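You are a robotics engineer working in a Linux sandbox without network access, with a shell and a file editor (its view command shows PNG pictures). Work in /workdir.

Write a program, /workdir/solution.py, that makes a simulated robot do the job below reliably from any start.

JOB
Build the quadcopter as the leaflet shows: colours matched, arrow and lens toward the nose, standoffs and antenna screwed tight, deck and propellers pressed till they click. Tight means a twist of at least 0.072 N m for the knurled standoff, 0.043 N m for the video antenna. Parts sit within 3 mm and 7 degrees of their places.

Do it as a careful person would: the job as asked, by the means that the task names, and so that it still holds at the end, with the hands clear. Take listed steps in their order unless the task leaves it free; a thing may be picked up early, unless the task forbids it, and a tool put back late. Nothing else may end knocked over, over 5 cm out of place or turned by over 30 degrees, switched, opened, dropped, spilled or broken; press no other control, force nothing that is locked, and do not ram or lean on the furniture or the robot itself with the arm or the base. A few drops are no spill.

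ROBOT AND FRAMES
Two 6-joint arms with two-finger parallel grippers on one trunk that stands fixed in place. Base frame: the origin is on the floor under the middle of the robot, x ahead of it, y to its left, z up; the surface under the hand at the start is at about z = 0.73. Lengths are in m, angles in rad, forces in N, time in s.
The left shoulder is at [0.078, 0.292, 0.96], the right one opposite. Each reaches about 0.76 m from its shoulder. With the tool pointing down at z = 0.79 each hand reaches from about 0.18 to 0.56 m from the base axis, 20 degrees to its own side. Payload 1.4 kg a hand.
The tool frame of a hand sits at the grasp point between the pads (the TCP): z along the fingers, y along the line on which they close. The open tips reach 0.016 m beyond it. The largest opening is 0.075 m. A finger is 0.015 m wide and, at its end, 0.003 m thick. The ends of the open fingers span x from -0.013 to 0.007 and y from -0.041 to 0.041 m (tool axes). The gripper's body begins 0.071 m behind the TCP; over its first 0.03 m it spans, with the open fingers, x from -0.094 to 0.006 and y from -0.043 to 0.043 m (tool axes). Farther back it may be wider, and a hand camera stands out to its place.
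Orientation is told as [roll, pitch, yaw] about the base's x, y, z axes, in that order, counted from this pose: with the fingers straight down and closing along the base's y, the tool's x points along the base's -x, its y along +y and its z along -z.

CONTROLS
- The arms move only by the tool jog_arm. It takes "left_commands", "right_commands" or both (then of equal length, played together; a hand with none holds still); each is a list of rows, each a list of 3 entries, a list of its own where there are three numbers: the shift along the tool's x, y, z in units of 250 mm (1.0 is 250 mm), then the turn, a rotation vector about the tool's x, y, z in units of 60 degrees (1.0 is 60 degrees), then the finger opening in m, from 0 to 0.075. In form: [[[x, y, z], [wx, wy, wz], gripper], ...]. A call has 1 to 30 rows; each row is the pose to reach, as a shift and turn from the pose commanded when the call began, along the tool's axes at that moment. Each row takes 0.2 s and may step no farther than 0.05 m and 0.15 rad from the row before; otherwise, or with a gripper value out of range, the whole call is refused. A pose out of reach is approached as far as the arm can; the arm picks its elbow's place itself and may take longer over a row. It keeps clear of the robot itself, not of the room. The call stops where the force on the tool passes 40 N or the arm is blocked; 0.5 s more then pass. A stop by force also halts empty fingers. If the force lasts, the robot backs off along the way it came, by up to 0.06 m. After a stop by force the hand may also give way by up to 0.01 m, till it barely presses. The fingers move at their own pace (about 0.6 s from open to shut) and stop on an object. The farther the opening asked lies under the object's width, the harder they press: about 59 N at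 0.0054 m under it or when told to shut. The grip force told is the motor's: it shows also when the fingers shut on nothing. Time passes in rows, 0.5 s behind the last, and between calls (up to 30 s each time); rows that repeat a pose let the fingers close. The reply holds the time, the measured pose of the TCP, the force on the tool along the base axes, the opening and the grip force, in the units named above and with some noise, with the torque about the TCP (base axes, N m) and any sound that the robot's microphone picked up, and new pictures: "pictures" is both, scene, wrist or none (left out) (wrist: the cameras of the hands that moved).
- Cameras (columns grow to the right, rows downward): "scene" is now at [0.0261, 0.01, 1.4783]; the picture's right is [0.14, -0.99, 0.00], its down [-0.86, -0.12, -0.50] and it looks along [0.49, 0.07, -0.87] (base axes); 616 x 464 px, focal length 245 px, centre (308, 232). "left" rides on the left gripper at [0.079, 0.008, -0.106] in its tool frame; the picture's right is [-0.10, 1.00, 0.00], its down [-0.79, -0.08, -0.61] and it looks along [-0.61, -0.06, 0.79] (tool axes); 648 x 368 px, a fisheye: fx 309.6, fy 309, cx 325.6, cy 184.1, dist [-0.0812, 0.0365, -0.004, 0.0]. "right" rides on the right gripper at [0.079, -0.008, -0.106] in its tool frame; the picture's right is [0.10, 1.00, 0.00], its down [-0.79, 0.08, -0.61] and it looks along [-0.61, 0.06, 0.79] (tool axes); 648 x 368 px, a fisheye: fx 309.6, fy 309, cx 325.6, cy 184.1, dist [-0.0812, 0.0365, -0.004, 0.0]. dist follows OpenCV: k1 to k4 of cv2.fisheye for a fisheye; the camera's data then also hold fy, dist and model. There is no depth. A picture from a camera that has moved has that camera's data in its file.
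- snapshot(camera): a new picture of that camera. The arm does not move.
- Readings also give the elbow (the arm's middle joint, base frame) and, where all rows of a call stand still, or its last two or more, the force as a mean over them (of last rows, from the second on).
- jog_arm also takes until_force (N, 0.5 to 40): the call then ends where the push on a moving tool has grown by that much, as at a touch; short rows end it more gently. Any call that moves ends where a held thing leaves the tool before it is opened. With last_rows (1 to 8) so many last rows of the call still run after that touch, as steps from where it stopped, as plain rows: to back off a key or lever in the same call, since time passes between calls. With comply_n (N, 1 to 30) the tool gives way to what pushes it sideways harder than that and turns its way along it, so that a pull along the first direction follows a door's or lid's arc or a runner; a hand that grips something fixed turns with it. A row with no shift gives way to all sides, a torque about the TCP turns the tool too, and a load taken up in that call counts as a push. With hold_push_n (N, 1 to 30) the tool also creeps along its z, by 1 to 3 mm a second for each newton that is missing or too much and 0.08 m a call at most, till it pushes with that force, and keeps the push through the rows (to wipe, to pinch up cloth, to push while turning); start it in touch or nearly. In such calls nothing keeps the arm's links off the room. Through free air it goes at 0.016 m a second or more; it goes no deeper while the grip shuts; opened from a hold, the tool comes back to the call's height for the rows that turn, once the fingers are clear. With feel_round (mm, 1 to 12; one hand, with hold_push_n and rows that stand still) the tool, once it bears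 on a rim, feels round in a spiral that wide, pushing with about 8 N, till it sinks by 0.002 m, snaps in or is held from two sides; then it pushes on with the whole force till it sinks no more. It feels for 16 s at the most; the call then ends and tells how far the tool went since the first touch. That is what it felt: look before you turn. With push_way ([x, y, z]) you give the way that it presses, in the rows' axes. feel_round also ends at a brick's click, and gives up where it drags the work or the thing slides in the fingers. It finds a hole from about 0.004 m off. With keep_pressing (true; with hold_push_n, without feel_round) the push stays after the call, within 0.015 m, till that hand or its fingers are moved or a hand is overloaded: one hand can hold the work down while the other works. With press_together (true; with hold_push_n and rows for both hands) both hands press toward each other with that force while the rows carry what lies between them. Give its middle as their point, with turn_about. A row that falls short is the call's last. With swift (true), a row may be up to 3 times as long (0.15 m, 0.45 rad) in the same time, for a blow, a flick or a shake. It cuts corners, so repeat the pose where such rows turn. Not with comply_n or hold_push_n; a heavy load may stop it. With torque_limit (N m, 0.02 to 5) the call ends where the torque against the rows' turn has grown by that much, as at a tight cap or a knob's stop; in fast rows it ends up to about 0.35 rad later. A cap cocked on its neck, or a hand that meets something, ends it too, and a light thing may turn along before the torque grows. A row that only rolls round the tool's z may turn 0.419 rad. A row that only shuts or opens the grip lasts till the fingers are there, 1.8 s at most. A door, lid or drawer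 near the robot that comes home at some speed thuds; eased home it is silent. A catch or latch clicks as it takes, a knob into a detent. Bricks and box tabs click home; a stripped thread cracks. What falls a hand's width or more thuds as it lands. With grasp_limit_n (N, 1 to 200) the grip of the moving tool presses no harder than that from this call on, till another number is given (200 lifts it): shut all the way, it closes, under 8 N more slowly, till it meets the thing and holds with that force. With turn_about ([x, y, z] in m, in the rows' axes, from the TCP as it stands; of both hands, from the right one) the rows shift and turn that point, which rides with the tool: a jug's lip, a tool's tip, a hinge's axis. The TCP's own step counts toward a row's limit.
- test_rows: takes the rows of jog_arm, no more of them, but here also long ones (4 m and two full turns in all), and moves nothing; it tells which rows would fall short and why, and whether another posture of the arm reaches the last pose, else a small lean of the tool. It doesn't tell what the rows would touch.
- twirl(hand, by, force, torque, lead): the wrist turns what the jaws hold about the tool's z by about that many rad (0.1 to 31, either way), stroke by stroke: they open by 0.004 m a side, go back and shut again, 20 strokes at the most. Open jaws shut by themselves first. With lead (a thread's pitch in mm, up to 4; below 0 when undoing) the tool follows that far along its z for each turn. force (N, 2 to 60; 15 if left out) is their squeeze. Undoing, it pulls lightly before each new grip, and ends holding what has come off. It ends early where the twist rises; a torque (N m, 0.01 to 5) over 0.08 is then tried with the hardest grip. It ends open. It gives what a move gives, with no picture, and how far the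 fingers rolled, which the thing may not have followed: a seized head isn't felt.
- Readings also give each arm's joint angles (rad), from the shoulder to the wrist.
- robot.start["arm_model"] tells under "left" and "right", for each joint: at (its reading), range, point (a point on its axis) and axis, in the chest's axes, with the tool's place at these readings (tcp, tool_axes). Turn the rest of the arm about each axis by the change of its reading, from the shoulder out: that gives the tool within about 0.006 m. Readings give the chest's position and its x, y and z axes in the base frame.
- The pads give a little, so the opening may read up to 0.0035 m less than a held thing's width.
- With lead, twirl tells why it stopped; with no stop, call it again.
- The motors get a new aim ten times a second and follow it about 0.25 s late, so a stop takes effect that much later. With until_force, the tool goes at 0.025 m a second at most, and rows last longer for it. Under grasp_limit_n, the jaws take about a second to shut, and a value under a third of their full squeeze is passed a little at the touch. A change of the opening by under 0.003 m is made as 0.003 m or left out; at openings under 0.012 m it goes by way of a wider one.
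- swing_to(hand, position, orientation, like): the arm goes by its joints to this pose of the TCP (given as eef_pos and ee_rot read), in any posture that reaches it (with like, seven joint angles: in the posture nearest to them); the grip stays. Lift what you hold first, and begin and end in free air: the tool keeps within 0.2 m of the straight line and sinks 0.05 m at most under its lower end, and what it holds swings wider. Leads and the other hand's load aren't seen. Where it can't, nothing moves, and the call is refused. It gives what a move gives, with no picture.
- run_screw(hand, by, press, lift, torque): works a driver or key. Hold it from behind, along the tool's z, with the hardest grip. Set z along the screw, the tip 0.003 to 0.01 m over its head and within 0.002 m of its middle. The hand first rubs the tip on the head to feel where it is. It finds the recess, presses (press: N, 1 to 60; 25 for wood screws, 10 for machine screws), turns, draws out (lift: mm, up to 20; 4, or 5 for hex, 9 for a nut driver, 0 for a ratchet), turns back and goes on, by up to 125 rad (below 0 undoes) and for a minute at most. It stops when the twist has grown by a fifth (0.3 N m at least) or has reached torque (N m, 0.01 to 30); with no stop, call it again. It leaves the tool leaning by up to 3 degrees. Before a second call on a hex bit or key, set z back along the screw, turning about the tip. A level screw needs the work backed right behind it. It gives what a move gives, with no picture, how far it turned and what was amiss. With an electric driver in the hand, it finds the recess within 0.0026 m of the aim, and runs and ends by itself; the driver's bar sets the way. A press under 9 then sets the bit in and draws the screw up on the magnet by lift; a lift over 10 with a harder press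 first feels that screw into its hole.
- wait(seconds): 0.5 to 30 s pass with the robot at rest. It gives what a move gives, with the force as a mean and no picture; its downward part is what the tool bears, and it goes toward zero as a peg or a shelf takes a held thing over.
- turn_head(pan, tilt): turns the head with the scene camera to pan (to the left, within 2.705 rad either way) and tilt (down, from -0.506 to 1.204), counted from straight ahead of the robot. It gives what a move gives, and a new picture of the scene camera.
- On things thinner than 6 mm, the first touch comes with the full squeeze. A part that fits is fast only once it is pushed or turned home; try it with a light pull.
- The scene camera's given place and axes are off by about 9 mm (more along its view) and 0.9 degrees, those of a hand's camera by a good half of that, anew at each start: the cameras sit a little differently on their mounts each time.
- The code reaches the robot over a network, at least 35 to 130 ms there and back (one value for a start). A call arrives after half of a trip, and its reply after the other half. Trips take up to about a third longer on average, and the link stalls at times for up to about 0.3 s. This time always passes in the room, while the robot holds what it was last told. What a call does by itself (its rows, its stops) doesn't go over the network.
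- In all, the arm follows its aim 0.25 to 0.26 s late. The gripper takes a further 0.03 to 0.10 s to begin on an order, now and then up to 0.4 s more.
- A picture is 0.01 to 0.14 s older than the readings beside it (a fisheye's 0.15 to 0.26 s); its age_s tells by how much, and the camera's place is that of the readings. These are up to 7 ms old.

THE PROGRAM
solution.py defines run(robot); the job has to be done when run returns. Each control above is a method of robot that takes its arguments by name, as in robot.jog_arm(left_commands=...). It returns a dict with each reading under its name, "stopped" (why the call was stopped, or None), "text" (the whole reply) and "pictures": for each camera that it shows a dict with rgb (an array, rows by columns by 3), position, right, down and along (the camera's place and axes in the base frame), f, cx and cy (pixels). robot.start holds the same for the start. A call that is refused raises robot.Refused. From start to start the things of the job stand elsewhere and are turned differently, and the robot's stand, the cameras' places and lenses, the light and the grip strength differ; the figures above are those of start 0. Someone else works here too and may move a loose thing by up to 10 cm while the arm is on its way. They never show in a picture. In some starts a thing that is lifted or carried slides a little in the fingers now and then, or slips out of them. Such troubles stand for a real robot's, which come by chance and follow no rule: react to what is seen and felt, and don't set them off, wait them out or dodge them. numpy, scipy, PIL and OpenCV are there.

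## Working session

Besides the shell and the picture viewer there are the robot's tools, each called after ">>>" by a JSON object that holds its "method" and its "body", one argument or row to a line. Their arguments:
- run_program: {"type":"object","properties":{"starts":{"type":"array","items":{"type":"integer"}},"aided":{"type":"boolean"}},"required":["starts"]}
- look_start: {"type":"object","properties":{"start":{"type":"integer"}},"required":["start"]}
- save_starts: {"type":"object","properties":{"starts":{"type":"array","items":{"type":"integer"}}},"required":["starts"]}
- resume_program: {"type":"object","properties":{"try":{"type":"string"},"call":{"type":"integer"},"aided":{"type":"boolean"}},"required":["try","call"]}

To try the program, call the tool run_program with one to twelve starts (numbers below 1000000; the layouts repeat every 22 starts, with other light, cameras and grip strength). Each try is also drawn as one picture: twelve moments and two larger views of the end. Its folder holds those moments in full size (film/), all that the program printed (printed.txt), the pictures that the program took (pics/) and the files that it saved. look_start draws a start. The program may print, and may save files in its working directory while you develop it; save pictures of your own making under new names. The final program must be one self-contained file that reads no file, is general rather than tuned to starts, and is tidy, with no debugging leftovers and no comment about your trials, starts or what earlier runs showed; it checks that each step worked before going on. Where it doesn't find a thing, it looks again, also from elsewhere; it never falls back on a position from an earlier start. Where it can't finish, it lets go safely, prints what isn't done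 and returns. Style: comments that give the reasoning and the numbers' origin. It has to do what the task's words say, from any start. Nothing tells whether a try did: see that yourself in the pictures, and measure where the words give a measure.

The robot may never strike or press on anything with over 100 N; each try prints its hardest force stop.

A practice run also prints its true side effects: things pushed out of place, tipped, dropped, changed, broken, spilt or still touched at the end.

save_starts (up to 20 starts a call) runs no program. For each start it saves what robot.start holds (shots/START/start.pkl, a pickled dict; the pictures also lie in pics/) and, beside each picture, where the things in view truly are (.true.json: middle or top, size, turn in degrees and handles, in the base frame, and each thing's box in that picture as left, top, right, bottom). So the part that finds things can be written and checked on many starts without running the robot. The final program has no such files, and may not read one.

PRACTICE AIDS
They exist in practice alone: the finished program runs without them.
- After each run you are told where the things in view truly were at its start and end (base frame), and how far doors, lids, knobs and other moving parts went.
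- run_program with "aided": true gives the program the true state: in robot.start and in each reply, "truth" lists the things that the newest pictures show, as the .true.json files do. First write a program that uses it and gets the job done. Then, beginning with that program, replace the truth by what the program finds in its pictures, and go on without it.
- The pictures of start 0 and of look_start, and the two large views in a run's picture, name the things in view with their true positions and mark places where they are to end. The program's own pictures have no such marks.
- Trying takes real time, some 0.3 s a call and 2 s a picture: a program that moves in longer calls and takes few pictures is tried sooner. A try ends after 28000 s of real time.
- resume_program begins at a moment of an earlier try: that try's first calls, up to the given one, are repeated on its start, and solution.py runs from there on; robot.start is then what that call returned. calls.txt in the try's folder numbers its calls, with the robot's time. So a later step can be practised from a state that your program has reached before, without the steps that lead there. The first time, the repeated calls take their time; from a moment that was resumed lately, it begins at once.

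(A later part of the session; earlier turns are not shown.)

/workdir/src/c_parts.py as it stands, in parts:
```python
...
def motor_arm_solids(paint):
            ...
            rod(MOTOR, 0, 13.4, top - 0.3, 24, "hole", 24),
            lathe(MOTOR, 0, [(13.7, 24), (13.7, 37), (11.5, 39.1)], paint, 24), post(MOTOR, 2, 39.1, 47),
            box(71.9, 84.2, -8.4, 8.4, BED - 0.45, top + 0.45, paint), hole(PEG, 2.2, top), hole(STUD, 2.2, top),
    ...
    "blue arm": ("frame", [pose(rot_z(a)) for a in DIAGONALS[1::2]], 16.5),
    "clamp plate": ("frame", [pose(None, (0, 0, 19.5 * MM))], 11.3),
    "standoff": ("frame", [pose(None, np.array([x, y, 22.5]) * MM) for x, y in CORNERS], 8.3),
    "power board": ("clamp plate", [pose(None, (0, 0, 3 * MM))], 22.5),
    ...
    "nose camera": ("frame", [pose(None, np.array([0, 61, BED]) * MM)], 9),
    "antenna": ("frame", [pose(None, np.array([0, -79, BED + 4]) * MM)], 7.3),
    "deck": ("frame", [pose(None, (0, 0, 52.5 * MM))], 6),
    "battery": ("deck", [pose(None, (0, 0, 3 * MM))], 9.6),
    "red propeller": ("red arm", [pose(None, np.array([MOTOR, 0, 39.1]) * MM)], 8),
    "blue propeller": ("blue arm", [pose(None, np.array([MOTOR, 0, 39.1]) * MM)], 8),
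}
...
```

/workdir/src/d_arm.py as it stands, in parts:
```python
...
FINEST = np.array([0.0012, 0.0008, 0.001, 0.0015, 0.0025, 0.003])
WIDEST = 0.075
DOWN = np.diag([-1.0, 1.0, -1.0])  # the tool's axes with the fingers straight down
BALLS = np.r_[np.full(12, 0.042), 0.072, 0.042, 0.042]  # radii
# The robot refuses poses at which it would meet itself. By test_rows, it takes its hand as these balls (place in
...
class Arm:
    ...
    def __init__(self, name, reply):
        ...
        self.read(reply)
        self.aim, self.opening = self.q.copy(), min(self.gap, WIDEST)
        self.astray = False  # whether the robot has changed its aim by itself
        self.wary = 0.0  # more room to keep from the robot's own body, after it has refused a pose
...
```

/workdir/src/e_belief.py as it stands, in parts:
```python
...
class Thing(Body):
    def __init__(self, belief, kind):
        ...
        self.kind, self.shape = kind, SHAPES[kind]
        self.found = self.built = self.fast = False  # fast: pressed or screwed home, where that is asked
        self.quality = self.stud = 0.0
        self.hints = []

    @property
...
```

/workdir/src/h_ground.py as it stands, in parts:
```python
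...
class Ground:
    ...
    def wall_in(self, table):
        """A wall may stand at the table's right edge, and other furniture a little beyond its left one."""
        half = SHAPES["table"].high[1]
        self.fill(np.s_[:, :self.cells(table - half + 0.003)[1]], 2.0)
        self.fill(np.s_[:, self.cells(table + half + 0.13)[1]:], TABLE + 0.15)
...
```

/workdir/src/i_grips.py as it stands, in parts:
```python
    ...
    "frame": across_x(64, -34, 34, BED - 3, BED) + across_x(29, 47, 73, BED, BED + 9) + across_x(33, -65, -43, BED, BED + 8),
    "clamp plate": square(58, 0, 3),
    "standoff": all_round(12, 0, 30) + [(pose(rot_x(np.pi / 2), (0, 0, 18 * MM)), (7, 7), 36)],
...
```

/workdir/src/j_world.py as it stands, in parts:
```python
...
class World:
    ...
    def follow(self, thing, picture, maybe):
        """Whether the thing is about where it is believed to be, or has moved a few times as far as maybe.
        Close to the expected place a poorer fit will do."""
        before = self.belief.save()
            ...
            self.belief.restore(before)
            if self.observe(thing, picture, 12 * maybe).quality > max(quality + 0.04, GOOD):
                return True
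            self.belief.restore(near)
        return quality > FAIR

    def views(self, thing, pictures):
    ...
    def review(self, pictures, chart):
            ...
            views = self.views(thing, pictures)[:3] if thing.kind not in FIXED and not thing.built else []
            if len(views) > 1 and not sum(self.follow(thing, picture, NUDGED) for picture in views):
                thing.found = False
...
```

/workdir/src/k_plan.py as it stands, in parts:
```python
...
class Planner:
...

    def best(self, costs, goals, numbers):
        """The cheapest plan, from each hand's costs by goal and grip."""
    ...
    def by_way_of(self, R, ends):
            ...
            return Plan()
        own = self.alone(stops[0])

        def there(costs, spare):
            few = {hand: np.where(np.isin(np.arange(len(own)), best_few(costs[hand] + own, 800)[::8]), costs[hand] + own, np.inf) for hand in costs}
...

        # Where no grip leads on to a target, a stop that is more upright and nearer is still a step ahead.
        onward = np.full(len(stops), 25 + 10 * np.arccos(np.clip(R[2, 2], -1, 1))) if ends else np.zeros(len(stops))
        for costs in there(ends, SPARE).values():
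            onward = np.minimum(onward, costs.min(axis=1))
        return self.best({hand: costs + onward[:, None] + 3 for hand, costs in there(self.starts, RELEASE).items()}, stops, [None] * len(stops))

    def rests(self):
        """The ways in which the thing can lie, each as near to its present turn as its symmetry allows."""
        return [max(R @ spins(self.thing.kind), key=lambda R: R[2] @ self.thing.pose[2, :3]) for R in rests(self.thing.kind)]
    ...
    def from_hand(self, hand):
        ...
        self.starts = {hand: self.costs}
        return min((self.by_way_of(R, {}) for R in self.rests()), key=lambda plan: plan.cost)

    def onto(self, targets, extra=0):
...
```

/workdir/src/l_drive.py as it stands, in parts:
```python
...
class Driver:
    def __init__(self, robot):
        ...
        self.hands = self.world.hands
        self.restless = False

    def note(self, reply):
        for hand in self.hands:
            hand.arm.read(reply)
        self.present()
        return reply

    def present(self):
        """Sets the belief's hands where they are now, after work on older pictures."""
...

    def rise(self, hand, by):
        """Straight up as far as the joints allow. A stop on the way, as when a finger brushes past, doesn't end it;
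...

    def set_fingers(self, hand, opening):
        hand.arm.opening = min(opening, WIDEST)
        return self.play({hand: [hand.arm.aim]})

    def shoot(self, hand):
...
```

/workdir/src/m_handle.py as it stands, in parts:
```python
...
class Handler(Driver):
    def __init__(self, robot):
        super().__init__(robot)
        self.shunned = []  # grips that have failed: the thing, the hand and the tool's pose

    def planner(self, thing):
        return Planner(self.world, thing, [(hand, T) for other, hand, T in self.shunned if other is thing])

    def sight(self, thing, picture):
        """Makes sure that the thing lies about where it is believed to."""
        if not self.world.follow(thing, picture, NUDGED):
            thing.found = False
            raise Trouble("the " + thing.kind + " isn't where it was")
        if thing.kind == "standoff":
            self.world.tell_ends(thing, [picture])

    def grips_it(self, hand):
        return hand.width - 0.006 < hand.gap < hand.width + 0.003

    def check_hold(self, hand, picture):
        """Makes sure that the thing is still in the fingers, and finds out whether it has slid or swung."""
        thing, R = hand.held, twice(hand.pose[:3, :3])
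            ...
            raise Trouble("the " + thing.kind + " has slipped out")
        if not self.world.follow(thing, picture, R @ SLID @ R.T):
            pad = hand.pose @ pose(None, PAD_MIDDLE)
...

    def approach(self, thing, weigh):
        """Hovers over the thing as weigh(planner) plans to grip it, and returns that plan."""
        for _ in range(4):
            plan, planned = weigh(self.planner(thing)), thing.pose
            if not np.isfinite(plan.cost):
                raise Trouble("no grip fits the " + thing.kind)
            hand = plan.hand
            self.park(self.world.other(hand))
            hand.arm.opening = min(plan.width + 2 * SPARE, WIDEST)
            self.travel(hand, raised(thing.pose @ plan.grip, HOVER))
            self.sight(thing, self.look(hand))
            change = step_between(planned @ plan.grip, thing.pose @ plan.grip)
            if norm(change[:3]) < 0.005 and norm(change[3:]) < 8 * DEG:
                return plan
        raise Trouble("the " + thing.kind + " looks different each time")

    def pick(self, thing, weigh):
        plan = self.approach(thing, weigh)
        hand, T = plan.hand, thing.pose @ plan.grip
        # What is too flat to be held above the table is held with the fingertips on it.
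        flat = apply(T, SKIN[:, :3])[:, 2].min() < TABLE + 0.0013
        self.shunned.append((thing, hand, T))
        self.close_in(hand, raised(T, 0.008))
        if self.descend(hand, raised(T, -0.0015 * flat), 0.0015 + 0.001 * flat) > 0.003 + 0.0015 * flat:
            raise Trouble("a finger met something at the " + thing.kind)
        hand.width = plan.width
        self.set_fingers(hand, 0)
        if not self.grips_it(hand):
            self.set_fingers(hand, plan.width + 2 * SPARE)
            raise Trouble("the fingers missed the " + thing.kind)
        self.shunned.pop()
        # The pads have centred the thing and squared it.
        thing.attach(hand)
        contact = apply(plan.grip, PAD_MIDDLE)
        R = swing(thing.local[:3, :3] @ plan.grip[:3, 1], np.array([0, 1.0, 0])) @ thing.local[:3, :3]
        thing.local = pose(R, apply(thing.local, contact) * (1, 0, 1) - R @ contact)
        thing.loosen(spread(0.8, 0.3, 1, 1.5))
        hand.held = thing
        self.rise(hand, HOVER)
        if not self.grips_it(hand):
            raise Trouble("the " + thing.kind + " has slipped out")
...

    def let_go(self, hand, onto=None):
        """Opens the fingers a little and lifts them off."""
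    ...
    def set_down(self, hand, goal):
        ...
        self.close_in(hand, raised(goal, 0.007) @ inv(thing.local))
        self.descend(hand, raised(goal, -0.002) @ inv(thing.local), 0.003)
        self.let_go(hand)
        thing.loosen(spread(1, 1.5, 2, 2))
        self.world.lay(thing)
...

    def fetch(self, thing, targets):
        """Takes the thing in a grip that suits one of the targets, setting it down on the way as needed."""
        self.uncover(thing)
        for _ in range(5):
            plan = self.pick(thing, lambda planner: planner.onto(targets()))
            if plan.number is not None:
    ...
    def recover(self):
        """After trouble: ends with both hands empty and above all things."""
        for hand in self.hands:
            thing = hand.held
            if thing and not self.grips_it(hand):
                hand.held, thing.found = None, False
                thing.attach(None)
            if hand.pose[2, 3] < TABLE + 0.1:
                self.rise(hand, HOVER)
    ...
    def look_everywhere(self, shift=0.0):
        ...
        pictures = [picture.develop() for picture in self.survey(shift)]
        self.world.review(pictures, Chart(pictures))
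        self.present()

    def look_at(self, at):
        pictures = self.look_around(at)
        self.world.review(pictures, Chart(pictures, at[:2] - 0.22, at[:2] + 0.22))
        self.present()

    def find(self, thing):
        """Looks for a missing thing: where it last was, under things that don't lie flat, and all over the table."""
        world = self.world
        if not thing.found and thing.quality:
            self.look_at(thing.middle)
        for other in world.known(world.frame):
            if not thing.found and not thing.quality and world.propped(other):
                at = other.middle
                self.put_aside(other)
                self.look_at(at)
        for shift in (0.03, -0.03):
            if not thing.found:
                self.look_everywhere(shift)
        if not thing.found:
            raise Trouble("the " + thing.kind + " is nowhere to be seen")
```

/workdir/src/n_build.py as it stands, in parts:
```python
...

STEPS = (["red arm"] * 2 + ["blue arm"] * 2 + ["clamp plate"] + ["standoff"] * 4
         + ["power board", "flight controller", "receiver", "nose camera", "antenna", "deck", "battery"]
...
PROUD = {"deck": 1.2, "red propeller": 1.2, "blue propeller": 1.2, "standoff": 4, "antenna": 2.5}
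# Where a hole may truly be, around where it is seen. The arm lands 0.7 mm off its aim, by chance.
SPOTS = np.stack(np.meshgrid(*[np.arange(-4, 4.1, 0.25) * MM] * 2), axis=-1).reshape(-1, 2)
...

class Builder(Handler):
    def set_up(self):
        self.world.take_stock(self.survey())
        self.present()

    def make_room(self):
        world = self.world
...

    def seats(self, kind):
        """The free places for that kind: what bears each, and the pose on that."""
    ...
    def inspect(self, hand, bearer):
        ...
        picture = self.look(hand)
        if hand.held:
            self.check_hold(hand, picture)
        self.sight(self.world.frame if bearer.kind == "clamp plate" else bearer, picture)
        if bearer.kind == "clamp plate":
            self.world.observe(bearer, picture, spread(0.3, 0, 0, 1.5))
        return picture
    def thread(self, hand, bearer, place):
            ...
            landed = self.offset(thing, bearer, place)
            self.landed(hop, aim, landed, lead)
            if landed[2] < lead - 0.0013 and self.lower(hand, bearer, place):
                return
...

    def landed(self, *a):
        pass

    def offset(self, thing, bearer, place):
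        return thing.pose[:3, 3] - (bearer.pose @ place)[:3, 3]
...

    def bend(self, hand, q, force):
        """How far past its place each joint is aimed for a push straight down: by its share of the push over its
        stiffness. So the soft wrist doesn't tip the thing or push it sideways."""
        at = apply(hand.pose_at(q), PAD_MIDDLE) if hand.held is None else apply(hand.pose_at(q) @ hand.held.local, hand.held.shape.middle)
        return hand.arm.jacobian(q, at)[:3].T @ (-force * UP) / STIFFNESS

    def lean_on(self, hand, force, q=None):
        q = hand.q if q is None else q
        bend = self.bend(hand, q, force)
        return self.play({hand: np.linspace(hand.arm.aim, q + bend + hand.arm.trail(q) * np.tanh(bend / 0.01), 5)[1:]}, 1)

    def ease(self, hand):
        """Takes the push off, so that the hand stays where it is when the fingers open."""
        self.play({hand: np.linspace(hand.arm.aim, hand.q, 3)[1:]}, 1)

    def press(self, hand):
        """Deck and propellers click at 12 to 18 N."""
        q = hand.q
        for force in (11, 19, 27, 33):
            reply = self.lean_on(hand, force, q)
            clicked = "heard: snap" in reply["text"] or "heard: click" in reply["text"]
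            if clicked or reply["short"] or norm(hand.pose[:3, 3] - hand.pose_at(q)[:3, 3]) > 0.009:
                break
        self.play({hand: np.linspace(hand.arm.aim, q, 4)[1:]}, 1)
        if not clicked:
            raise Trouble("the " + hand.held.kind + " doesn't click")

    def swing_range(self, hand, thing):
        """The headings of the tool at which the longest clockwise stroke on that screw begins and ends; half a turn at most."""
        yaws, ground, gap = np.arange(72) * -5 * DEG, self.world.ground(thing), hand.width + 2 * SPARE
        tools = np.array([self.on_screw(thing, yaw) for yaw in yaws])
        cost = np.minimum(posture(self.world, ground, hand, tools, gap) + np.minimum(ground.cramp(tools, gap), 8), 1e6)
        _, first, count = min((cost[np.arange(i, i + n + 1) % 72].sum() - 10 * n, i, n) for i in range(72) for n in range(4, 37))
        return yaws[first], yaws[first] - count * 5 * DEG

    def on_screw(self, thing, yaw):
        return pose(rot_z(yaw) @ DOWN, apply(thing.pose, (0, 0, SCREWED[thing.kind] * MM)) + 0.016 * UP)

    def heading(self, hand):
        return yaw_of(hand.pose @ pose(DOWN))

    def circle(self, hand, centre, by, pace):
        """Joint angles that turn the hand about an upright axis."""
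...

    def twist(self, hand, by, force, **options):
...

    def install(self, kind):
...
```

```bash
cd /workdir && cp -r src src_bak5 && cat > e1.py <<'EOF'
from ed import *
# --- shapes and seats
sub('c','post(MOTOR, 2, 39.1, 47),','post(MOTOR, 2, 39.1, 47.5),')
sub('c','(0, 0, 19.5 * MM))], 11.3)','(0, 0, 20.7 * MM))], 10.1)')
sub('c','np.array([x, y, 22.5]) * MM) for x, y in CORNERS], 8.3)','np.array([x, y, 23.7]) * MM) for x, y in CORNERS], 7.1)')
sub('c','np.array([0, -79, BED + 4]) * MM)], 7.3)','np.array([0, -79, 18.8]) * MM)], 6.8)')
sub('c','(0, 0, 52.5 * MM))], 6)','(0, 0, 53.7 * MM))], 6)')
sub('c','np.array([MOTOR, 0, 39.1]) * MM)], 8),\n    "blue','np.array([MOTOR, 0, 39.1]) * MM)], 8.4),\n    "blue')
sub('c','np.array([MOTOR, 0, 39.1]) * MM)], 8),\n}','np.array([MOTOR, 0, 39.1]) * MM)], 8.4),\n}')
sub('h','''        """A wall may stand at the table's right edge, and other furniture a little beyond its left one."""''','''        """A wall may stand 15 mm from the table's right edge, and other furniture a little beyond its left one."""''')
sub('h','table - half + 0.003','table - half - 0.012')
sub('i','''    "clamp plate": square(58, 0, 3),''','''    "clamp plate": square(58, 0, 3) + [pinch for a in DIAGONALS for pinch in spun(across_y(28.6, 11.5, 14.5, 3, 25.5), a - np.pi / 4)]
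    + [pinch for a in DIAGONALS[:2] for pinch in spun(across_y(39.4, -1.5, 1.5, 3, 25.5), a)],''')
sub('e','''        self.found = self.built = self.fast = False  # fast: pressed or screwed home, where that is asked
        self.quality = self.stud = 0.0
        self.hints = []
''','''        self.found = self.built = self.fast = False  # fast: also pressed or screwed home, where that is asked
        self.quality = self.stud = self.turned = 0.0
        self.hints, self.place = [], None
''')
# --- the plan to slide
sub('k','''    def best(self, costs, goals, numbers):''','''    def sampled(self, poses, costs, spare):
        """Each hand's costs at the poses, for a sample of the better grips only."""
        few = {hand: np.where(np.isin(np.arange(len(some)), best_few(some, 800)[::8]), some, np.inf) for hand, some in costs.items()}
        return {hand: self.reach(hand, poses, some, spare) for hand, some in few.items()}

    def best(self, costs, goals, numbers):''')
between('k','''        def there(costs, spare):''','''    def rests(self):''','''        # Where no grip leads on to a target, a stop that is more upright and nearer is still a step ahead.
        onward = np.full(len(stops), 25 + 10 * np.arccos(np.clip(R[2, 2], -1, 1))) if ends else np.zeros(len(stops))
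        for costs in self.sampled(stops, {hand: costs + own for hand, costs in ends.items()}, SPARE).values():
            onward = np.minimum(onward, costs.min(axis=1))
        there = self.sampled(stops, {hand: costs + own for hand, costs in self.starts.items()}, RELEASE)
        return self.best({hand: costs + onward[:, None] + 3 for hand, costs in there.items()}, stops, [None] * len(stops))

''')
sub('k','''        own = self.alone(stops[0])

''','''        own = self.alone(stops[0])
''')
sub('k','''        return min((self.by_way_of(R, {}) for R in self.rests()), key=lambda plan: plan.cost)
''','''        plan = min((self.by_way_of(R, {}) for R in self.rests()), key=lambda plan: plan.cost)
        return plan if np.isfinite(plan.cost) else self.by_way_of(self.thing.pose[:3, :3], {})
''')
s=open('src/k_plan.py').read()
s+='''
    def at_rest(self):
        """A plan to grip the thing and leave it where it is."""
        return self.best({hand: costs[None] for hand, costs in self.starts.items()}, [self.thing.pose], [0])

    def ways_out(self):
        """Straight ways on which the thing can slide, and the costs of gripping it at their ends."""
        thing, table = self.thing, self.world.table[:2]
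        ways = np.vstack([rot_z(np.arange(16) * np.pi / 8)[:, :, 0] * length for length in (0.025, 0.05, 0.08)])
        outline = apply(thing.pose, thing.shape.points[thing.shape.rank < 150 / len(thing.shape.rank)])
        swept = outline + ways[:, None, None] * np.linspace(0.15, 1.1, 16)[:, None, None]
        blocked = (self.ground.top[self.ground.cells(swept)] * 1e-4 + TABLE > swept[..., 2] + 0.0015).mean(axis=(1, 2)) > 0.002
        ends = thing.middle[:2] + ways[:, :2]
        inside = (SHAPES["table"].high[:2] - np.abs(ends - table)).min(axis=1)
        # Where there is no grip yet, nearer to the hands' best reach and farther from the edge is still a step ahead.
        reach = np.abs(distances(ends, np.array([hand.arm.base[:2] for hand in self.world.hands])) - 0.37).min(axis=1)
        cost = 12 + reach / 0.01 + np.maximum(0.1 - inside, 0) / 0.005
        own = self.costs + self.alone(thing.pose)
        for costs in self.sampled(shifted(thing.pose, ways), dict.fromkeys(self.world.hands, own), SPARE).values():
            cost = np.minimum(cost, costs.min(axis=1) + reach / 0.05)
        return ways, np.where(blocked | (inside < 0.02), np.inf, cost)

    def slide(self):
        """A plan to slide the thing with the fingertips pressed on its top. They reach farther than any grip does,
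        as the hand can lie over on its side, and they need little room."""
        shape, T = self.thing.shape, self.thing.pose
        weight, gap = apply(T, centre_of_mass(shape)), 2 * SPARE
        own = Ground([(shape, T)], weight[:2] - 0.2, weight[:2] + 0.2)
        cells = np.argwhere(cv2.erode(own.top, disc(2.5)) > np.maximum(cv2.dilate(own.top, disc(2.5)), 30) - 30)
        cells = cells[np.argsort(np.arange(len(cells)) * 0.618034 % 1)[:40]]
        spots = np.c_[own.low + cells * MM, TABLE + own.top[tuple(cells.T)] * 1e-4]
        turns = np.array([rot_z(a * np.pi / 8) @ rot_y(-lean * DEG) @ rot_z(b * np.pi / 4) @ DOWN
                          for lean in (10, 25, 37, 46, 52, 56) for a in range(16) for b in range(8)])
        skin = (SKIN[:, :3] + np.outer(SKIN[:, 3], (0, gap / 2, 0))) @ turns.transpose(0, 2, 1)
        lowest = skin[..., 2:] < skin[:, SKIN[:, 4] < 0.012, 2:].min(axis=1, keepdims=True) + 0.001
        tips = (skin * lowest).sum(axis=1) / lowest.sum(axis=1)
        tools = pose(turns, spots[:, None] - tips).reshape(-1, 4, 4)
        awkward = np.add.outer(np.linalg.norm((spots - weight)[:, :2], axis=1) / 0.012, 4 * (1 + turns[:, 2, 2])).ravel()
        ways, onward = self.ways_out()
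        # The table's friction leans the push by about 30 degrees; the thing tips if that line ends outside it.
        feet = spots[:, None] + unit(ways) * 0.6 * (spots[:, None, 2:] - TABLE)
        onward = onward + np.maximum(0.005 - cv2.distanceTransform((own.top > 0).astype(np.uint8), cv2.DIST_L2, 3)[own.cells(feet)] * MM, 0) / 0.001
        plan = Plan()
        for hand in self.world.hands:
            cost = awkward + self.posture(hand, tools, np.full(len(tools), gap))
            i = best_few(cost, 3000)
            i = i[own.passes(skin[i % len(turns)][:, SKIN[:, 4] > 0.012] + tools[i, None, :3, 3], 0 * SKIN[SKIN[:, 4] > 0.012, 4]) > 0]
            cost = cost[i] + self.ground.cramp(tools[i], gap)
            for k, first in list(zip(i[best_few(cost, 150)], np.sort(cost)))[::3]:
                ends = shifted(tools[k], ways)
                total = (first + onward[k // len(turns)] + posture(self.world, self.ground, hand, ends, gap) / 2
                         + np.maximum(self.ground.cramp(ends, gap), self.ground.cramp(shifted(tools[k], ways / 2), gap)))
                if total.min() < plan.cost:
                    plan = Plan(total.min(), hand, inv(T) @ tools[k], 0.0, shifted(T, ways[total.argmin()]))
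        return plan
'''
open('src/k_plan.py','w').write(s)
EOF
./py e1.py && cat dev.py | head -30 && cat > t6.py <<'EOF'
exec(open('boot.py').read())
for s in map(int,sys.argv[1:]):
    W,_=reload(s,False);out=[]
    for t in W.known():
        if t.kind in FIXED or t.kind.endswith('arm'): continue
        if .27<min(norm(t.middle[:2]-h.arm.base[:2]) for h in W.hands)<.45 and t.middle[1]-W.table[1]>-.4 and t.kind!='clamp plate': continue
        P=Planner(W,t);c=P.at_rest().cost
        if c>11:
            r=min(norm(t.middle[:2]-h.arm.base[:2]) for h in W.hands);t0=time.time();p=P.slide()
            o='%s (%.2f %.2f r%.3f wall %.0f) %.0f'%(t.kind.split()[-1],*t.middle[:2],r,(t.middle[1]-W.table[1]+.51)*1000,c)
            if p.hand:
                T=t.pose@p.grip;o+=' -> %s %.0f lean %.0f roll %.0f by %s %.1fs'%(p.hand.name[0],p.cost,np.degrees(np.arccos(-T[2,2])),np.degrees(np.arcsin(T[2,1])),np.round((p.goal-t.pose)[:2,3]*1000),time.time()-t0)
            else: o+=' NONE'
            out.append(o)
    print(s,' | '.join(out),flush=True)
EOF
(./py t6.py 45 47 48 50 51 52 > v/o1 2>&1 & ./py t6.py 53 60 61 62 78 46 > v/o2 2>&1; wait; cat v/o1 v/o2)
```

```text
import glob,json,time,pickle,sys
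SRC=sorted(glob.glob('/workdir/src/*.py'))
for _f in SRC: exec(compile(open(_f).read(),_f,'exec'))
from rd import calls
np.set_printoptions(precision=2,suppress=True,linewidth=190)
SC=np.repeat([MM,DEG],3)
NAMES={'quadcopter frame':'frame','red motor arm':'red arm','blue motor arm':'blue arm','arm clamp plate':'clamp plate','green power board':'power board','radio receiver':'receiver','small flight battery':'battery','knurled standoff':'standoff'}
def truth(s):
    seen={}
    for c in ('scene','left','right'):
        for t in json.load(open(f'shots/{s%22}/pics/000_{c}.true.json'))['things']: seen[(t['name'],tuple(t['centre']))]=t
    out=[]
    for t in seen.values():
        k=NAMES.get(t['name'],t['name']);R=rot_z(t['yaw']*DEG)
        if k.endswith(' arm'): R=R@rot_y(-t['tilt']*DEG)
        if k=='standoff': R=None
        if R is not None: out.append((k,pose(R,t['centre'])@pose(None,-SHAPES[k].middle),t['tilt'] not in(0,8)))
    return out
def mont(ims,cols,name='v/a.png',size=None):
    if size: ims=[cv2.resize(np.ascontiguousarray(i),(size,size),interpolation=cv2.INTER_AREA) for i in ims]
    ims=list(ims)
    while len(ims)%cols: ims.append(np.zeros_like(ims[0]))
    cv2.imwrite(name,np.vstack([np.hstack(ims[k:k+cols]) for k in range(0,len(ims),cols)]))
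def overlay(pic,uv,text='',sc=4,size=260,half=None):
    c=((uv.min(0)+uv.max(0))/2).astype(int);h=min(290,half or int((uv.max(0)-uv.min(0)).max()/2+10))
    im=np.pad(pic.rgb[:,:,::-1],((300,300),(300,300),(0,0)))[c[1]-h+300:c[1]+h+300,c[0]-h+300:c[0]+h+300];sc=size*2/(2*h)
    im=cv2.resize((255*(im/255.)**.7).astype(np.uint8),(size*2,size*2),interpolation=cv2.INTER_CUBIC)
    for p in (uv-c+h+.5)*sc-.5: cv2.circle(im,(int(round(p[0]*16)),int(round(p[1]*16))),26,(0,255,0),-1,cv2.LINE_AA,4)
    im=np.ascontiguousarray(cv2.resize(im,(size,size),interpolation=cv2.INTER_AREA)[::-1,::-1]);cv2.putText(im,text,(3,14),0,.45,(0,255,255),1);return im
45 
47 receiver (0.77 -0.40 r0.720 wall 90) inf -> r 44 lean 56 roll 56 by [-57.  57.] 1.2s
48 propeller (0.74 0.49 r0.708 wall 924) inf -> l 13 lean 46 roll -46 by [-50.   0.] 0.8s | battery (0.76 -0.35 r0.701 wall 92) inf -> r 41 lean 56 roll -56 by [-74.  31.] 1.0s | standoff (0.66 -0.43 r0.616 wall 9) inf -> r 56 lean 46 roll -31 by [-46.  19.] 0.7s | standoff (0.45 -0.43 r0.414 wall 10) 12 -> r 5 lean 37 roll -37 by [-57.  57.] 1.9s
50 controller (0.76 -0.41 r0.711 wall 177) inf -> r 40 lean 46 roll 46 by [-74.  31.] 1.1s | standoff (0.37 -0.56 r0.403 wall 22) 14 -> r 4 lean 25 roll -25 by [-74.  31.] 1.3s
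51 standoff (0.75 -0.28 r0.686 wall 152) inf -> r 11 lean 46 roll -46 by [-80.   0.] 1.4s
52 board (0.74 -0.47 r0.705 wall 65) inf -> r 41 lean 52 roll 34 by [-74.  31.] 1.2s | standoff (0.33 -0.53 r0.352 wall 12) inf -> r 7 lean 37 roll -25 by [-57.  57.] 1.2s
53 standoff (0.69 -0.30 r0.627 wall 142) inf -> r 10 lean 37 roll -37 by [-74.  31.] 1.0s
60 camera (0.66 -0.43 r0.616 wall 49) inf -> r 7 lean 46 roll -46 by [-74.  31.] 1.0s
61 battery (0.51 -0.40 r0.464 wall 32) inf -> r 7 lean 25 roll -17 by [-80.   0.] 1.4s
62 
78 controller (0.76 -0.37 r0.706 wall 216) inf -> r 39 lean 46 roll 46 by [-80.   0.] 0.8s
46 board (0.18 -0.12 r0.215 wall 418) inf -> l 6 lean 10 roll -7 by [74. 31.] 0.8s
```

```bash
cd /workdir && cat > e1.py <<'EOF'
from ed import *
sub('k','for length in (0.025, 0.05, 0.08)])','for length in (0.025, 0.05, 0.08, 0.12)])')
sub('k','np.linspace(0.15, 1.1, 16)','np.linspace(0.1, 1.1, 21)')
# --- driver: pushing
sub('l','''    def rise(self, hand, by):''','''    def bend(self, hand, q, force):
        """How far past its place each joint is aimed for a push straight down: by its share of the push over its
        stiffness. So the soft wrist doesn't tip the thing or push it sideways."""
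        point = PAD_MIDDLE if hand.held is None else apply(hand.held.local, hand.held.shape.middle)
        return hand.arm.jacobian(q, apply(hand.pose_at(q), point))[:3].T @ (-force * UP) / STIFFNESS

    def lean_on(self, hand, force, q=None):
        """Pushes straight down where the joints read q, or where they are."""
        q = hand.q if q is None else q
        bend = self.bend(hand, q, force)
        return self.play({hand: np.linspace(hand.arm.aim, q + bend + hand.arm.trail(q) * np.tanh(bend / 0.01), 5)[1:]}, 1)

    def push_along(self, hand, poses, force, **options):
        """Through the poses, pushing straight down all the way."""
        path = hand.joints_for(poses)
        return self.play({hand: [aim + self.bend(hand, q, force) for aim, q in zip(hand.arm.aims_along(path), path)]}, **options)

    def ease(self, hand):
        """Takes the push off, so that the hand stays where it is when the fingers open."""
        self.play({hand: np.linspace(hand.arm.aim, hand.q, 3)[1:]})

    def rise(self, hand, by):''')
sub('l','''    def set_fingers(self, hand, opening):
        hand.arm.opening = min(opening, WIDEST)
        return self.play({hand: [hand.arm.aim]})
''','''    def set_fingers(self, hand, opening, squeeze=FULL):
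        hand.arm.opening = min(opening, WIDEST)
        options = {} if squeeze == hand.arm.limit else {"grasp_limit_n": squeeze}
        hand.arm.limit = squeeze
        return self.play({hand: [hand.arm.aim]}, **options)
''')
sub('d','''WIDEST = 0.075
''','''WIDEST = 0.075
FULL = 200  # as a limit to the grip's force, this lifts it
''')
sub('d','''        self.aim, self.opening = self.q.copy(), min(self.gap, WIDEST)
''','''        self.aim, self.opening, self.limit = self.q.copy(), min(self.gap, WIDEST), FULL
''')
sub('l','''        self.restless = False

    def note''','''        self.restless = False
        self.sounds = ""  # all that has been heard

    def note''')
sub('l','''            hand.arm.read(reply)
        self.present()
''','''            hand.arm.read(reply)
        self.sounds += "".join(line for line in reply["text"].split("\\n") if "heard" in line)
        self.present()
''')
# --- world
sub('j','''        """Whether the thing is about where it is believed to be, or has moved a few times as far as maybe.
        Close to the expected place a poorer fit will do."""''','''        """How well the thing is seen about where it is believed to be, or a few times as far from there as maybe;
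        0 if it isn't. Close to the expected place a poorer fit will do."""''')
sub('j','''            if self.observe(thing, picture, 12 * maybe).quality > max(quality + 0.04, GOOD):
                return True
            self.belief.restore(near)
        return quality > FAIR
''','''            farther = self.observe(thing, picture, 12 * maybe).quality
            if farther > max(quality + 0.04, GOOD):
                return farther
            self.belief.restore(near)
        return quality * (quality > FAIR)
''')
sub('j','''not sum(self.follow(thing, picture, NUDGED) for picture in views):''','''not sum(self.follow(thing, picture, NUDGED) for picture in views):''')
EOF
./py e1.py; grep -n "heard" -r runs/012_start*/calls.txt | head -3; ./py - <<'EOF'
from rd import calls
import glob
n=0
for run in ('012_start44','012_start49','012_start58','012_start60','012_start61','012_start46'):
    for c in calls(run):
        r=c[2]
        if isinstance(r,dict) and 'heard' in r.get('text',''):
            print(run,[l for l in r['text'].split('\n') if 'heard' in l],[k for k in r if 'hear' in k or 'sound' in k]);n+=1
            break
EOF
```

```text
012_start58 ['heard: snap'] ['heard']
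012_start46 ['heard: snap'] ['heard']
```

```bash
cd /workdir && cat > e1.py <<'EOF'
from ed import *
sub('l','''        self.sounds += "".join(line for line in reply["text"].split("\\n") if "heard" in line)
''','')
sub('l','''        self.sounds = ""  # all that has been heard
''','')
between('m','''    def sight(self, thing, picture):''','''    def grips_it''','''    def sight(self, thing, picture):
        """Makes sure that the thing lies about where it is believed to, and faces the way that it seemed to from afar."""
        quality = self.world.follow(thing, picture, NUDGED)
        if quality < SURE and thing.kind in ("flight controller", "nose camera", "receiver"):
            turns = self.world.turns_of(thing, thing.pose)
            quality = self.world.choose(thing, turns, spread(2, 0.5, 1, 5), [picture], 1.0, max(quality + 0.1, GOOD)) or quality
        if not quality:
            thing.found = False
            raise Trouble("the " + thing.kind + " isn't where it was")
        if thing.kind == "standoff":
            self.world.tell_ends(thing, [picture])

''')
sub('m','''        if not self.world.follow(thing, picture, R @ SLID @ R.T):''','''        if thing.kind.endswith("propeller"):  # it is held by its round hub
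            thing.loosen(twice(thing.pose[:3, :3]) @ spread(0, 0, 0, 5) @ twice(thing.pose[:3, :3]).T)
        if not self.world.follow(thing, picture, R @ SLID @ R.T):''')
between('m','''    def approach(self, thing, weigh):''','''    def let_go''','''    def approach(self, thing, weigh):
        """Hovers over the thing as weigh(planner) plans to grip it, and returns that plan. A loose thing that has
        no good grip where it lies is first slid to a better place."""
        for _ in range(9):
            planner, planned = self.planner(thing), thing.pose
            plan = planner.slide() if planner.at_rest().cost > 13 and not thing.built and thing.kind != "antenna" else Plan()
            plan = plan if np.isfinite(plan.cost) else weigh(planner)
            if not np.isfinite(plan.cost):
                raise Trouble("no grip fits the " + thing.kind)
            hand = plan.hand
            self.park(self.world.other(hand))
            hand.arm.opening = min(plan.width + 2 * SPARE, WIDEST)
            self.travel(hand, raised(thing.pose @ plan.grip, HOVER))
            self.sight(thing, self.look(hand))
            change = step_between(planned @ plan.grip, thing.pose @ plan.grip)
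            if norm(change[:3]) < 0.005 and norm(change[3:]) < 8 * DEG:
                if plan.width:
                    return plan
                self.slide(hand, thing, plan.grip, plan.goal[:3, 3] - planned[:3, 3])
        raise Trouble("the " + thing.kind + " can't be got at")

    def slide(self, hand, thing, grip, by):
        T = thing.pose @ grip
        self.shunned.append((thing, hand, T))
        self.close_in(hand, raised(T, 0.008))
        self.descend(hand, raised(T, -0.001), 0.002)
        start = pose(T[:3, :3], hand.pose[:3, 3])
        self.lean_on(hand, 4)
        self.push_along(hand, straight(start, shifted(start, by), 0.005), 4)
        thing.local = shifted(thing.pose, (hand.pose[:3, 3] - start[:3, 3]) * (1, 1, 0))
        thing.loosen(spread(4, 1, 1, 8))
        self.ease(hand)
        self.rise(hand, HOVER)
        self.sight(thing, self.look(hand))
        self.world.lay(thing)

    def grasp(self, thing, weigh):
        plan = self.approach(thing, weigh)
        hand, T = plan.hand, thing.pose @ plan.grip
        # What is too flat to be held above the table is held with the fingertips on it.
        flat = apply(T, SKIN[:, :3])[:, 2].min() < TABLE + 0.0013
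        self.shunned.append((thing, hand, T))
        self.close_in(hand, raised(T, 0.008))
        if self.descend(hand, raised(T, -0.0015 * flat), 0.0015 + 0.001 * flat) > 0.003 + 0.0015 * flat:
            raise Trouble("a finger met something at the " + thing.kind)
        hand.width = plan.width
        self.set_fingers(hand, 0)
        if not self.grips_it(hand):
            self.set_fingers(hand, plan.width + 2 * SPARE)
            raise Trouble("the fingers missed the " + thing.kind)
        self.shunned.pop()
        # The pads have centred the thing and squared it.
        thing.attach(hand)
        contact = apply(plan.grip, PAD_MIDDLE)
        R = swing(thing.local[:3, :3] @ plan.grip[:3, 1], np.array([0, 1.0, 0])) @ thing.local[:3, :3]
        thing.local = pose(R, apply(thing.local, contact) * (1, 0, 1) - R @ contact)
        thing.loosen(spread(0.8, 0.3, 1, 1.5))
        hand.held = thing
        return plan

    def pick(self, thing, weigh):
        plan = self.grasp(thing, weigh)
        self.rise(plan.hand, HOVER)
        if not self.grips_it(plan.hand):
            raise Trouble("the " + thing.kind + " has slipped out")
        return plan

''')
sub('m','''        self.descend(hand, raised(goal, -0.002) @ inv(thing.local), 0.003)
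''','''        self.descend(hand, raised(goal, -0.002) @ inv(thing.local), 0.003)
        self.ease(hand)
''')
sub('m','''            if thing and not self.grips_it(hand):
                hand.held, thing.found = None, False
                thing.attach(None)
''','''            if thing and (thing.built or not self.grips_it(hand)):
                hand.held, thing.found = None, thing.built
                thing.attach(thing.place[0] if thing.built else None)
            if not hand.held and not hand.arm.opening:
                self.set_fingers(hand, hand.gap + 2 * SPARE)
''')
between('m','''    def look_at(self, at):''',None,'''    def look_at(self, at):
        pictures = self.look_around(at)
        self.review(pictures, Chart(pictures, at[:2] - 0.22, at[:2] + 0.22))

    def review(self, pictures, chart):
        self.world.review(pictures, chart)
        self.present()

    def find(self, thing):
        """Looks for a missing thing: where it last was, under things that don't lie flat, all over the table,
        and closely at the places that looked most like it."""
        world = self.world
        if not thing.found and thing.quality:
            self.look_at(thing.middle)
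        for other in world.known(world.frame):
            if not thing.found and not thing.quality and world.propped(other):
                at = other.middle
                self.put_aside(other)
                self.look_at(at)
        if not thing.found:
            self.sweeps += 1
            self.look_everywhere(0.03 * (-1) ** (self.sweeps + 1))
        for at in thing.hints:
            if not thing.found:
                self.look_at(at)
        if not thing.found:
            raise Trouble("the " + thing.kind + " is nowhere to be seen")
''')
sub('m','''        self.world.review(pictures, Chart(pictures))
        self.present()
''','''        self.review(pictures, Chart(pictures))
''')
sub('m','''the thing, the hand and the tool's pose
''','''the thing, the hand and the tool's pose
        self.sweeps = 0  # how often the whole table has been looked over again
''')

between('n','STEPS = (','# Where a hole may truly be','''STEPS = ["red arm", "blue arm", "clamp plate", "standoff", "power board", "flight controller", "receiver", "nose camera",
         "antenna", "deck", "battery", "red propeller", "blue propeller"]
PRESSED = ("deck", "red propeller", "blue propeller")
# How far these stand above their places till they are pressed or screwed home (mm).
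PROUD = {"deck": 1.2, "red propeller": 1.2, "blue propeller": 1.2, "standoff": 3, "antenna": 2}
# For what is screwed: the turn that takes it home (rad; threads of 4 and 3 turns), and the grip (N), the push (N) and
# the twist (N m) of the last stroke. These twists are 1.4 times what the task asks.
THREADS = {"standoff": (25.5, FULL, 10, 0.1), "antenna": (19.6, 28, 6, 0.06)}
LIGHT = 12  # a grip (N) that slips on a screw that is home, before the frame turns along
''')
between('n','''    def make_room(self):''','''    def seats(self, kind):''','''    def build(self):
        """Does step after step. After trouble it looks again and goes on from how things are. Tells what is left undone."""
        for number, kind in enumerate(STEPS):
            for _ in range(6 + 5 * KINDS[kind]):
                if not all(thing.fast for thing in self.world.all(kind)):
                    self.attempt(self.advance, kind)
            if not all(thing.fast for thing in self.world.all(kind)):
                return STEPS[number:]
        return []

    def attempt(self, step, *arguments):
        try:
            self.recover()
            step(*arguments)
        except (Trouble, self.robot.Refused) as trouble:
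            print("Trying again:", trouble)
            self.troubled = True
            return False
        for hand in self.hands:
            hand.arm.wary = 0.0
        return True

    def advance(self, kind):
        """Puts one thing of that kind in its place and makes it fast."""
        world = self.world
        self.find(world.frame)
        if world.site is None or norm(step_between(world.frame.pose, world.site) * np.repeat([1, 0.1], 3)) > 0.02:
            self.place_frame()
        if self.task is None or self.task.fast:
            self.task = min((thing for thing in world.all(kind) if not thing.fast), key=lambda thing: (not thing.found, norm(thing.middle - world.frame.middle)))
        thing = self.task
        self.find(thing)
        if not thing.built:
            self.install(thing)
        if not thing.fast:
            (self.screw if kind in SCREWED else self.press_again)(thing)

    def make_room(self, site):
        world = self.world
        loose = [thing for thing in world.known(world.frame) if thing.kind not in FIXED and not thing.built]
        for thing, room in zip(loose, list(rooms(world, site[None], loose))):
            if room[0] < 0.011:
                self.uncover(thing)
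                self.put_aside(thing)

    def place_frame(self):
        """Moves the frame to where it is best built on, unless something is on it already, and clears the table around it."""
        world = self.world
        sites, costs = choose_sites(world)
        stays = costs[0] <= costs.min() + 1 or world.load(world.frame)
        number = None if stays else self.planner(world.frame).onto(sites[1:], costs[1:]).number
        world.site = site = sites[0] if stays else sites[1 + (np.argmin(costs[1:]) if number is None else number)]
        try:
            self.make_room(site)
            if not stays:
                self.set_down(self.fetch(world.frame, site[None]).hand, site)
        finally:
            world.site = None
        world.site = world.frame.pose

''')
sub('m','''    def fetch(self, thing, targets):
        """Takes the thing in a grip that suits one of the targets, setting it down on the way as needed."""
        self.uncover(thing)
        for _ in range(5):
            plan = self.pick(thing, lambda planner: planner.onto(targets()))''','''    def fetch(self, thing, targets):
        """Takes the thing in a grip that suits one of the targets, setting it down on the way as needed."""
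        self.uncover(thing)
        for _ in range(5):
            plan = self.pick(thing, lambda planner: planner.onto(targets))''')
sub('m','''        """After trouble: ends with both hands empty and above all things."""
        for hand in self.hands:
''','''        """After trouble: ends with both hands empty and above all things."""
        for hand in self.hands if self.troubled else []:
''')
sub('m','''            if hand.held:
                self.lay_down(hand)

''','''            if hand.held:
                self.lay_down(hand)
        self.troubled = False

''')
sub('m','''        self.sweeps = 0 ''','''        self.troubled = False
        self.sweeps = 0 ''')
sub('n','''class Builder(Handler):
''','''class Builder(Handler):
    task = None  # the thing that is being built in

''')
between('n','''    def bend(self, hand, q, force):''',None,'''    def press(self, hand):
        """Tells whether the held thing clicks; deck and propellers do at 12 to 18 N."""
        q, clicked = hand.q, False
        for force in (11, 19, 27, 33):
            reply = self.lean_on(hand, force, q)
            clicked = any(word in str(reply.get("heard")) for word in ("snap", "click"))
            if clicked or reply["short"] or norm(hand.pose[:3, 3] - hand.pose_at(q)[:3, 3]) > 0.009:
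                break
        self.play({hand: np.linspace(hand.arm.aim, q, 4)[1:]}, 1)
        return clicked

    def press_again(self, thing):
        """A thing that sits right but hasn't clicked gets one more push. If that is silent too, it had clicked on the way down."""
        hand = self.grasp(thing, Planner.at_rest).hand
        if not self.press(hand):
            print("No click was heard at the " + thing.kind)
        self.let_go(hand, thing.place[0])
        self.enter(thing, True)

    def on_screw(self, thing, yaws):
        """The tool's poses, with these headings, for turning the thing."""
        bearer, place = thing.place
        return pose(rot_z(yaws) @ DOWN, apply(bearer.pose @ place, (0, 0, SCREWED[thing.kind] * MM)) + 0.0165 * UP)

    def best_stroke(self, thing, gap):
        """The hand for a screw, and the heading at the start and the length of its longest clockwise stroke."""
        yaws, ground, strokes = np.arange(72) * -5 * DEG, self.world.ground(thing), []
        tools = self.on_screw(thing, yaws)
        cramp = np.minimum(ground.cramp(tools, gap), 8)
        for hand in self.hands:
            cost = np.minimum(posture(self.world, ground, hand, tools, gap) + cramp, 1e6)
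            strokes += [(cost[np.arange(i, i + n + 1) % 72].sum() - 10 * n, hand, yaws[i], n * 5 * DEG) for i in range(72) for n in range(4, 43)]
        cost, *stroke = min(strokes, key=lambda stroke: stroke[0])
        if cost > 1e5:
            raise Trouble("no hand can turn the " + thing.kind)
        return stroke

    def screw(self, thing):
        """Turns the thing home in strokes with a light grip, then tightens it with a firm one. Only the rise of the twist tells
        that it is tight; without that, more strokes follow."""
        needed, squeeze, push, twist = THREADS[thing.kind]
        bearer, hand_width = thing.place[0], PINCHES[thing.kind][0][2] * MM
        gap = hand_width + 2 * SPARE + 0.002
        hand, first, longest = self.best_stroke(thing, gap)
        hand.width, hand.arm.opening = hand_width, gap
        self.park(self.world.other(hand))
        self.travel(hand, raised(self.on_screw(thing, first), 0.03))
        self.inspect(hand, bearer)
        self.close_in(hand, self.on_screw(thing, first))
        for stroke in range(int(needed / longest) + 12):
            left = needed - thing.turned
            last = left < 0.01
            by = min(0.6, longest) if last else left / np.ceil(left / longest)
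            if stroke % 2 or last:
                self.inspect(hand, bearer)
            if norm((hand.pose - self.on_screw(thing, first))[:3, 3]) > 0.0015:
                self.glide(hand, self.on_screw(thing, first), 0.004)
            self.set_fingers(hand, 0, squeeze if last else LIGHT)
            if not self.grips_it(hand):
                thing.built = thing.found = False
                raise Trouble("the " + thing.kind + " isn't on its thread")
            reply = self.twist(hand, thing, by, push, torque_limit=twist) if last else self.twist(hand, thing, by, 4)
            tight = last and ("torque" in (reply["stopped"] or "") or hand.arm.torque[2] > twist + 0.03)
            thing.turned += -longest if last else by
            self.ease(hand)
            self.set_fingers(hand, gap)
            bearer.loosen(spread(1, 0, 0, 3 if last else 1))
            if tight:
                self.enter(thing, True)
                self.rise(hand, HOVER)
                return
            heading = first - (first - yaw_of(hand.pose @ pose(DOWN)) + 0.5) % (2 * np.pi) + 0.5
            self.move({hand: hand.joints_for(self.on_screw(thing, np.linspace(heading, first, int(abs(first - heading) / 0.13) + 2)[1:]))})
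        raise Trouble("the " + thing.kind + " doesn't get tight")

    def twist(self, hand, thing, by, force, **options):
        """Clockwise about the screw's axis, which the pads have centred."""
        axis = apply(inv(hand.pose), self.on_screw(thing, 0.0)[:3, 3]) * (1, 0, 1)
        about, turns = pose(None, apply(hand.pose, axis)), np.linspace(0, -by, int(by / (0.06 if options else 0.13)) + 2)[1:]
        return self.push_along(hand, about @ pose(rot_z(turns)) @ inv(about) @ hand.pose, force, **options)

    def install(self, thing):
        seats = self.seats(thing.kind)
        plan = self.fetch(thing, np.array([bearer.pose @ place for bearer, place in seats]))
        hand, thing.place = plan.hand, seats[plan.number]
        self.thread(hand, *thing.place)
        clicked = thing.kind in PRESSED and self.press(hand)
        self.let_go(hand, thing.place[0])
        if clicked:
            self.enter(thing, True)
            return
        thing.loosen(spread(1, 1, 1.5, 1.5))
        picture = self.inspect(hand, thing.place[0])
        self.sight(thing, picture)
        if not self.sits(thing, *thing.place):
            raise Trouble("the " + thing.kind + " doesn't sit right")
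        self.enter(thing, thing.kind not in PROUD)
        self.world.observe(thing, picture)

    def sits(self, thing, bearer, place):
        """Whether the thing is seen in that place. One picture tells heights only to about 2 mm."""
        middle = pose(None, thing.shape.middle)
        seat = raised(bearer.pose @ place, PROUD.get(thing.kind, 0) * MM)
        miss = step_between(thing.pose @ middle, seat @ middle)
        free = thing.kind in SCREWED or thing.kind.endswith("propeller")  # to turn about its z
        turn = angle_between(thing.pose[:3, 2], seat[:3, 2]) if free else norm(miss[3:])
        return norm(miss[:3] * (1, 1, 0.65)) < 0.0035 and turn < 6.5 * DEG

    def enter(self, thing, fast):
        """Takes the thing as built in."""
        bearer, place = thing.place
        spin = yaw_of(inv(bearer.pose @ place) @ thing.pose) * thing.kind.endswith("propeller")
        thing.put(bearer, raised(bearer.pose @ place @ pose(rot_z(spin)), (not fast) * PROUD.get(thing.kind, 0) * MM), spread(0.3, 0.2, 0.3, 1.5))
        thing.found, thing.built, thing.fast = True, True, fast

    def review(self, pictures, chart):
        """A thing that has left the fingers over its place may have dropped into it."""
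        thing = self.task
        if thing and thing.place and not thing.found and self.world.frame.found:
            bearer, place = thing.place
            before = self.world.belief.save()
            seat = raised(bearer.pose @ place, PROUD.get(thing.kind, 0) * MM)
            if self.world.choose(thing, [seat], spread(1.5, 2, 3, 3), pictures, 1.0, GOOD + 0.04) and self.sits(thing, bearer, place):
                self.enter(thing, thing.kind not in PROUD)
            else:
                self.world.belief.restore(before)
        super().review(pictures, chart)

    def withdraw(self):
        for hand in self.hands:
            self.park(hand)


def run(robot):
    builder = Builder(robot)
    undone = STEPS
    if any(builder.attempt(builder.set_up) for _ in range(3)):
        undone = builder.build()
    any(builder.attempt(builder.withdraw) for _ in range(3))
    print("Not done: " + ", ".join(undone) if undone else "The quadcopter is built.")
''')
sub('n','''            self.landed(hop, aim, landed, lead)
''','')
sub('n','''    def landed(self, *a):
        pass

''','')
EOF
./py e1.py; grep -n "heard\|torque" runs/014_start58/calls.txt | head -3; grep -n "def \|^class" src/n_build.py
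```

```text
21:class Builder(Handler):
24:    def set_up(self):
28:    def build(self):
38:    def attempt(self, step, *arguments):
50:    def advance(self, kind):
65:    def make_room(self, site):
73:    def place_frame(self):
88:    def seats(self, kind):
95:    def inspect(self, hand, bearer):
105:    def thread(self, hand, bearer, place):
110:        def over(height, aside=(0, 0)):
132:    def offset(self, thing, bearer, place):
135:    def lower(self, hand, bearer, place):
152:    def press(self, hand):
163:    def press_again(self, thing):
171:    def on_screw(self, thing, yaws):
176:    def best_stroke(self, thing, gap):
189:    def screw(self, thing):
227:    def twist(self, hand, thing, by, force, **options):
233:    def install(self, thing):
251:    def sits(self, thing, bearer, place):
260:    def enter(self, thing, fast):
267:    def review(self, pictures, chart):
280:    def withdraw(self):
285:def run(robot):
```

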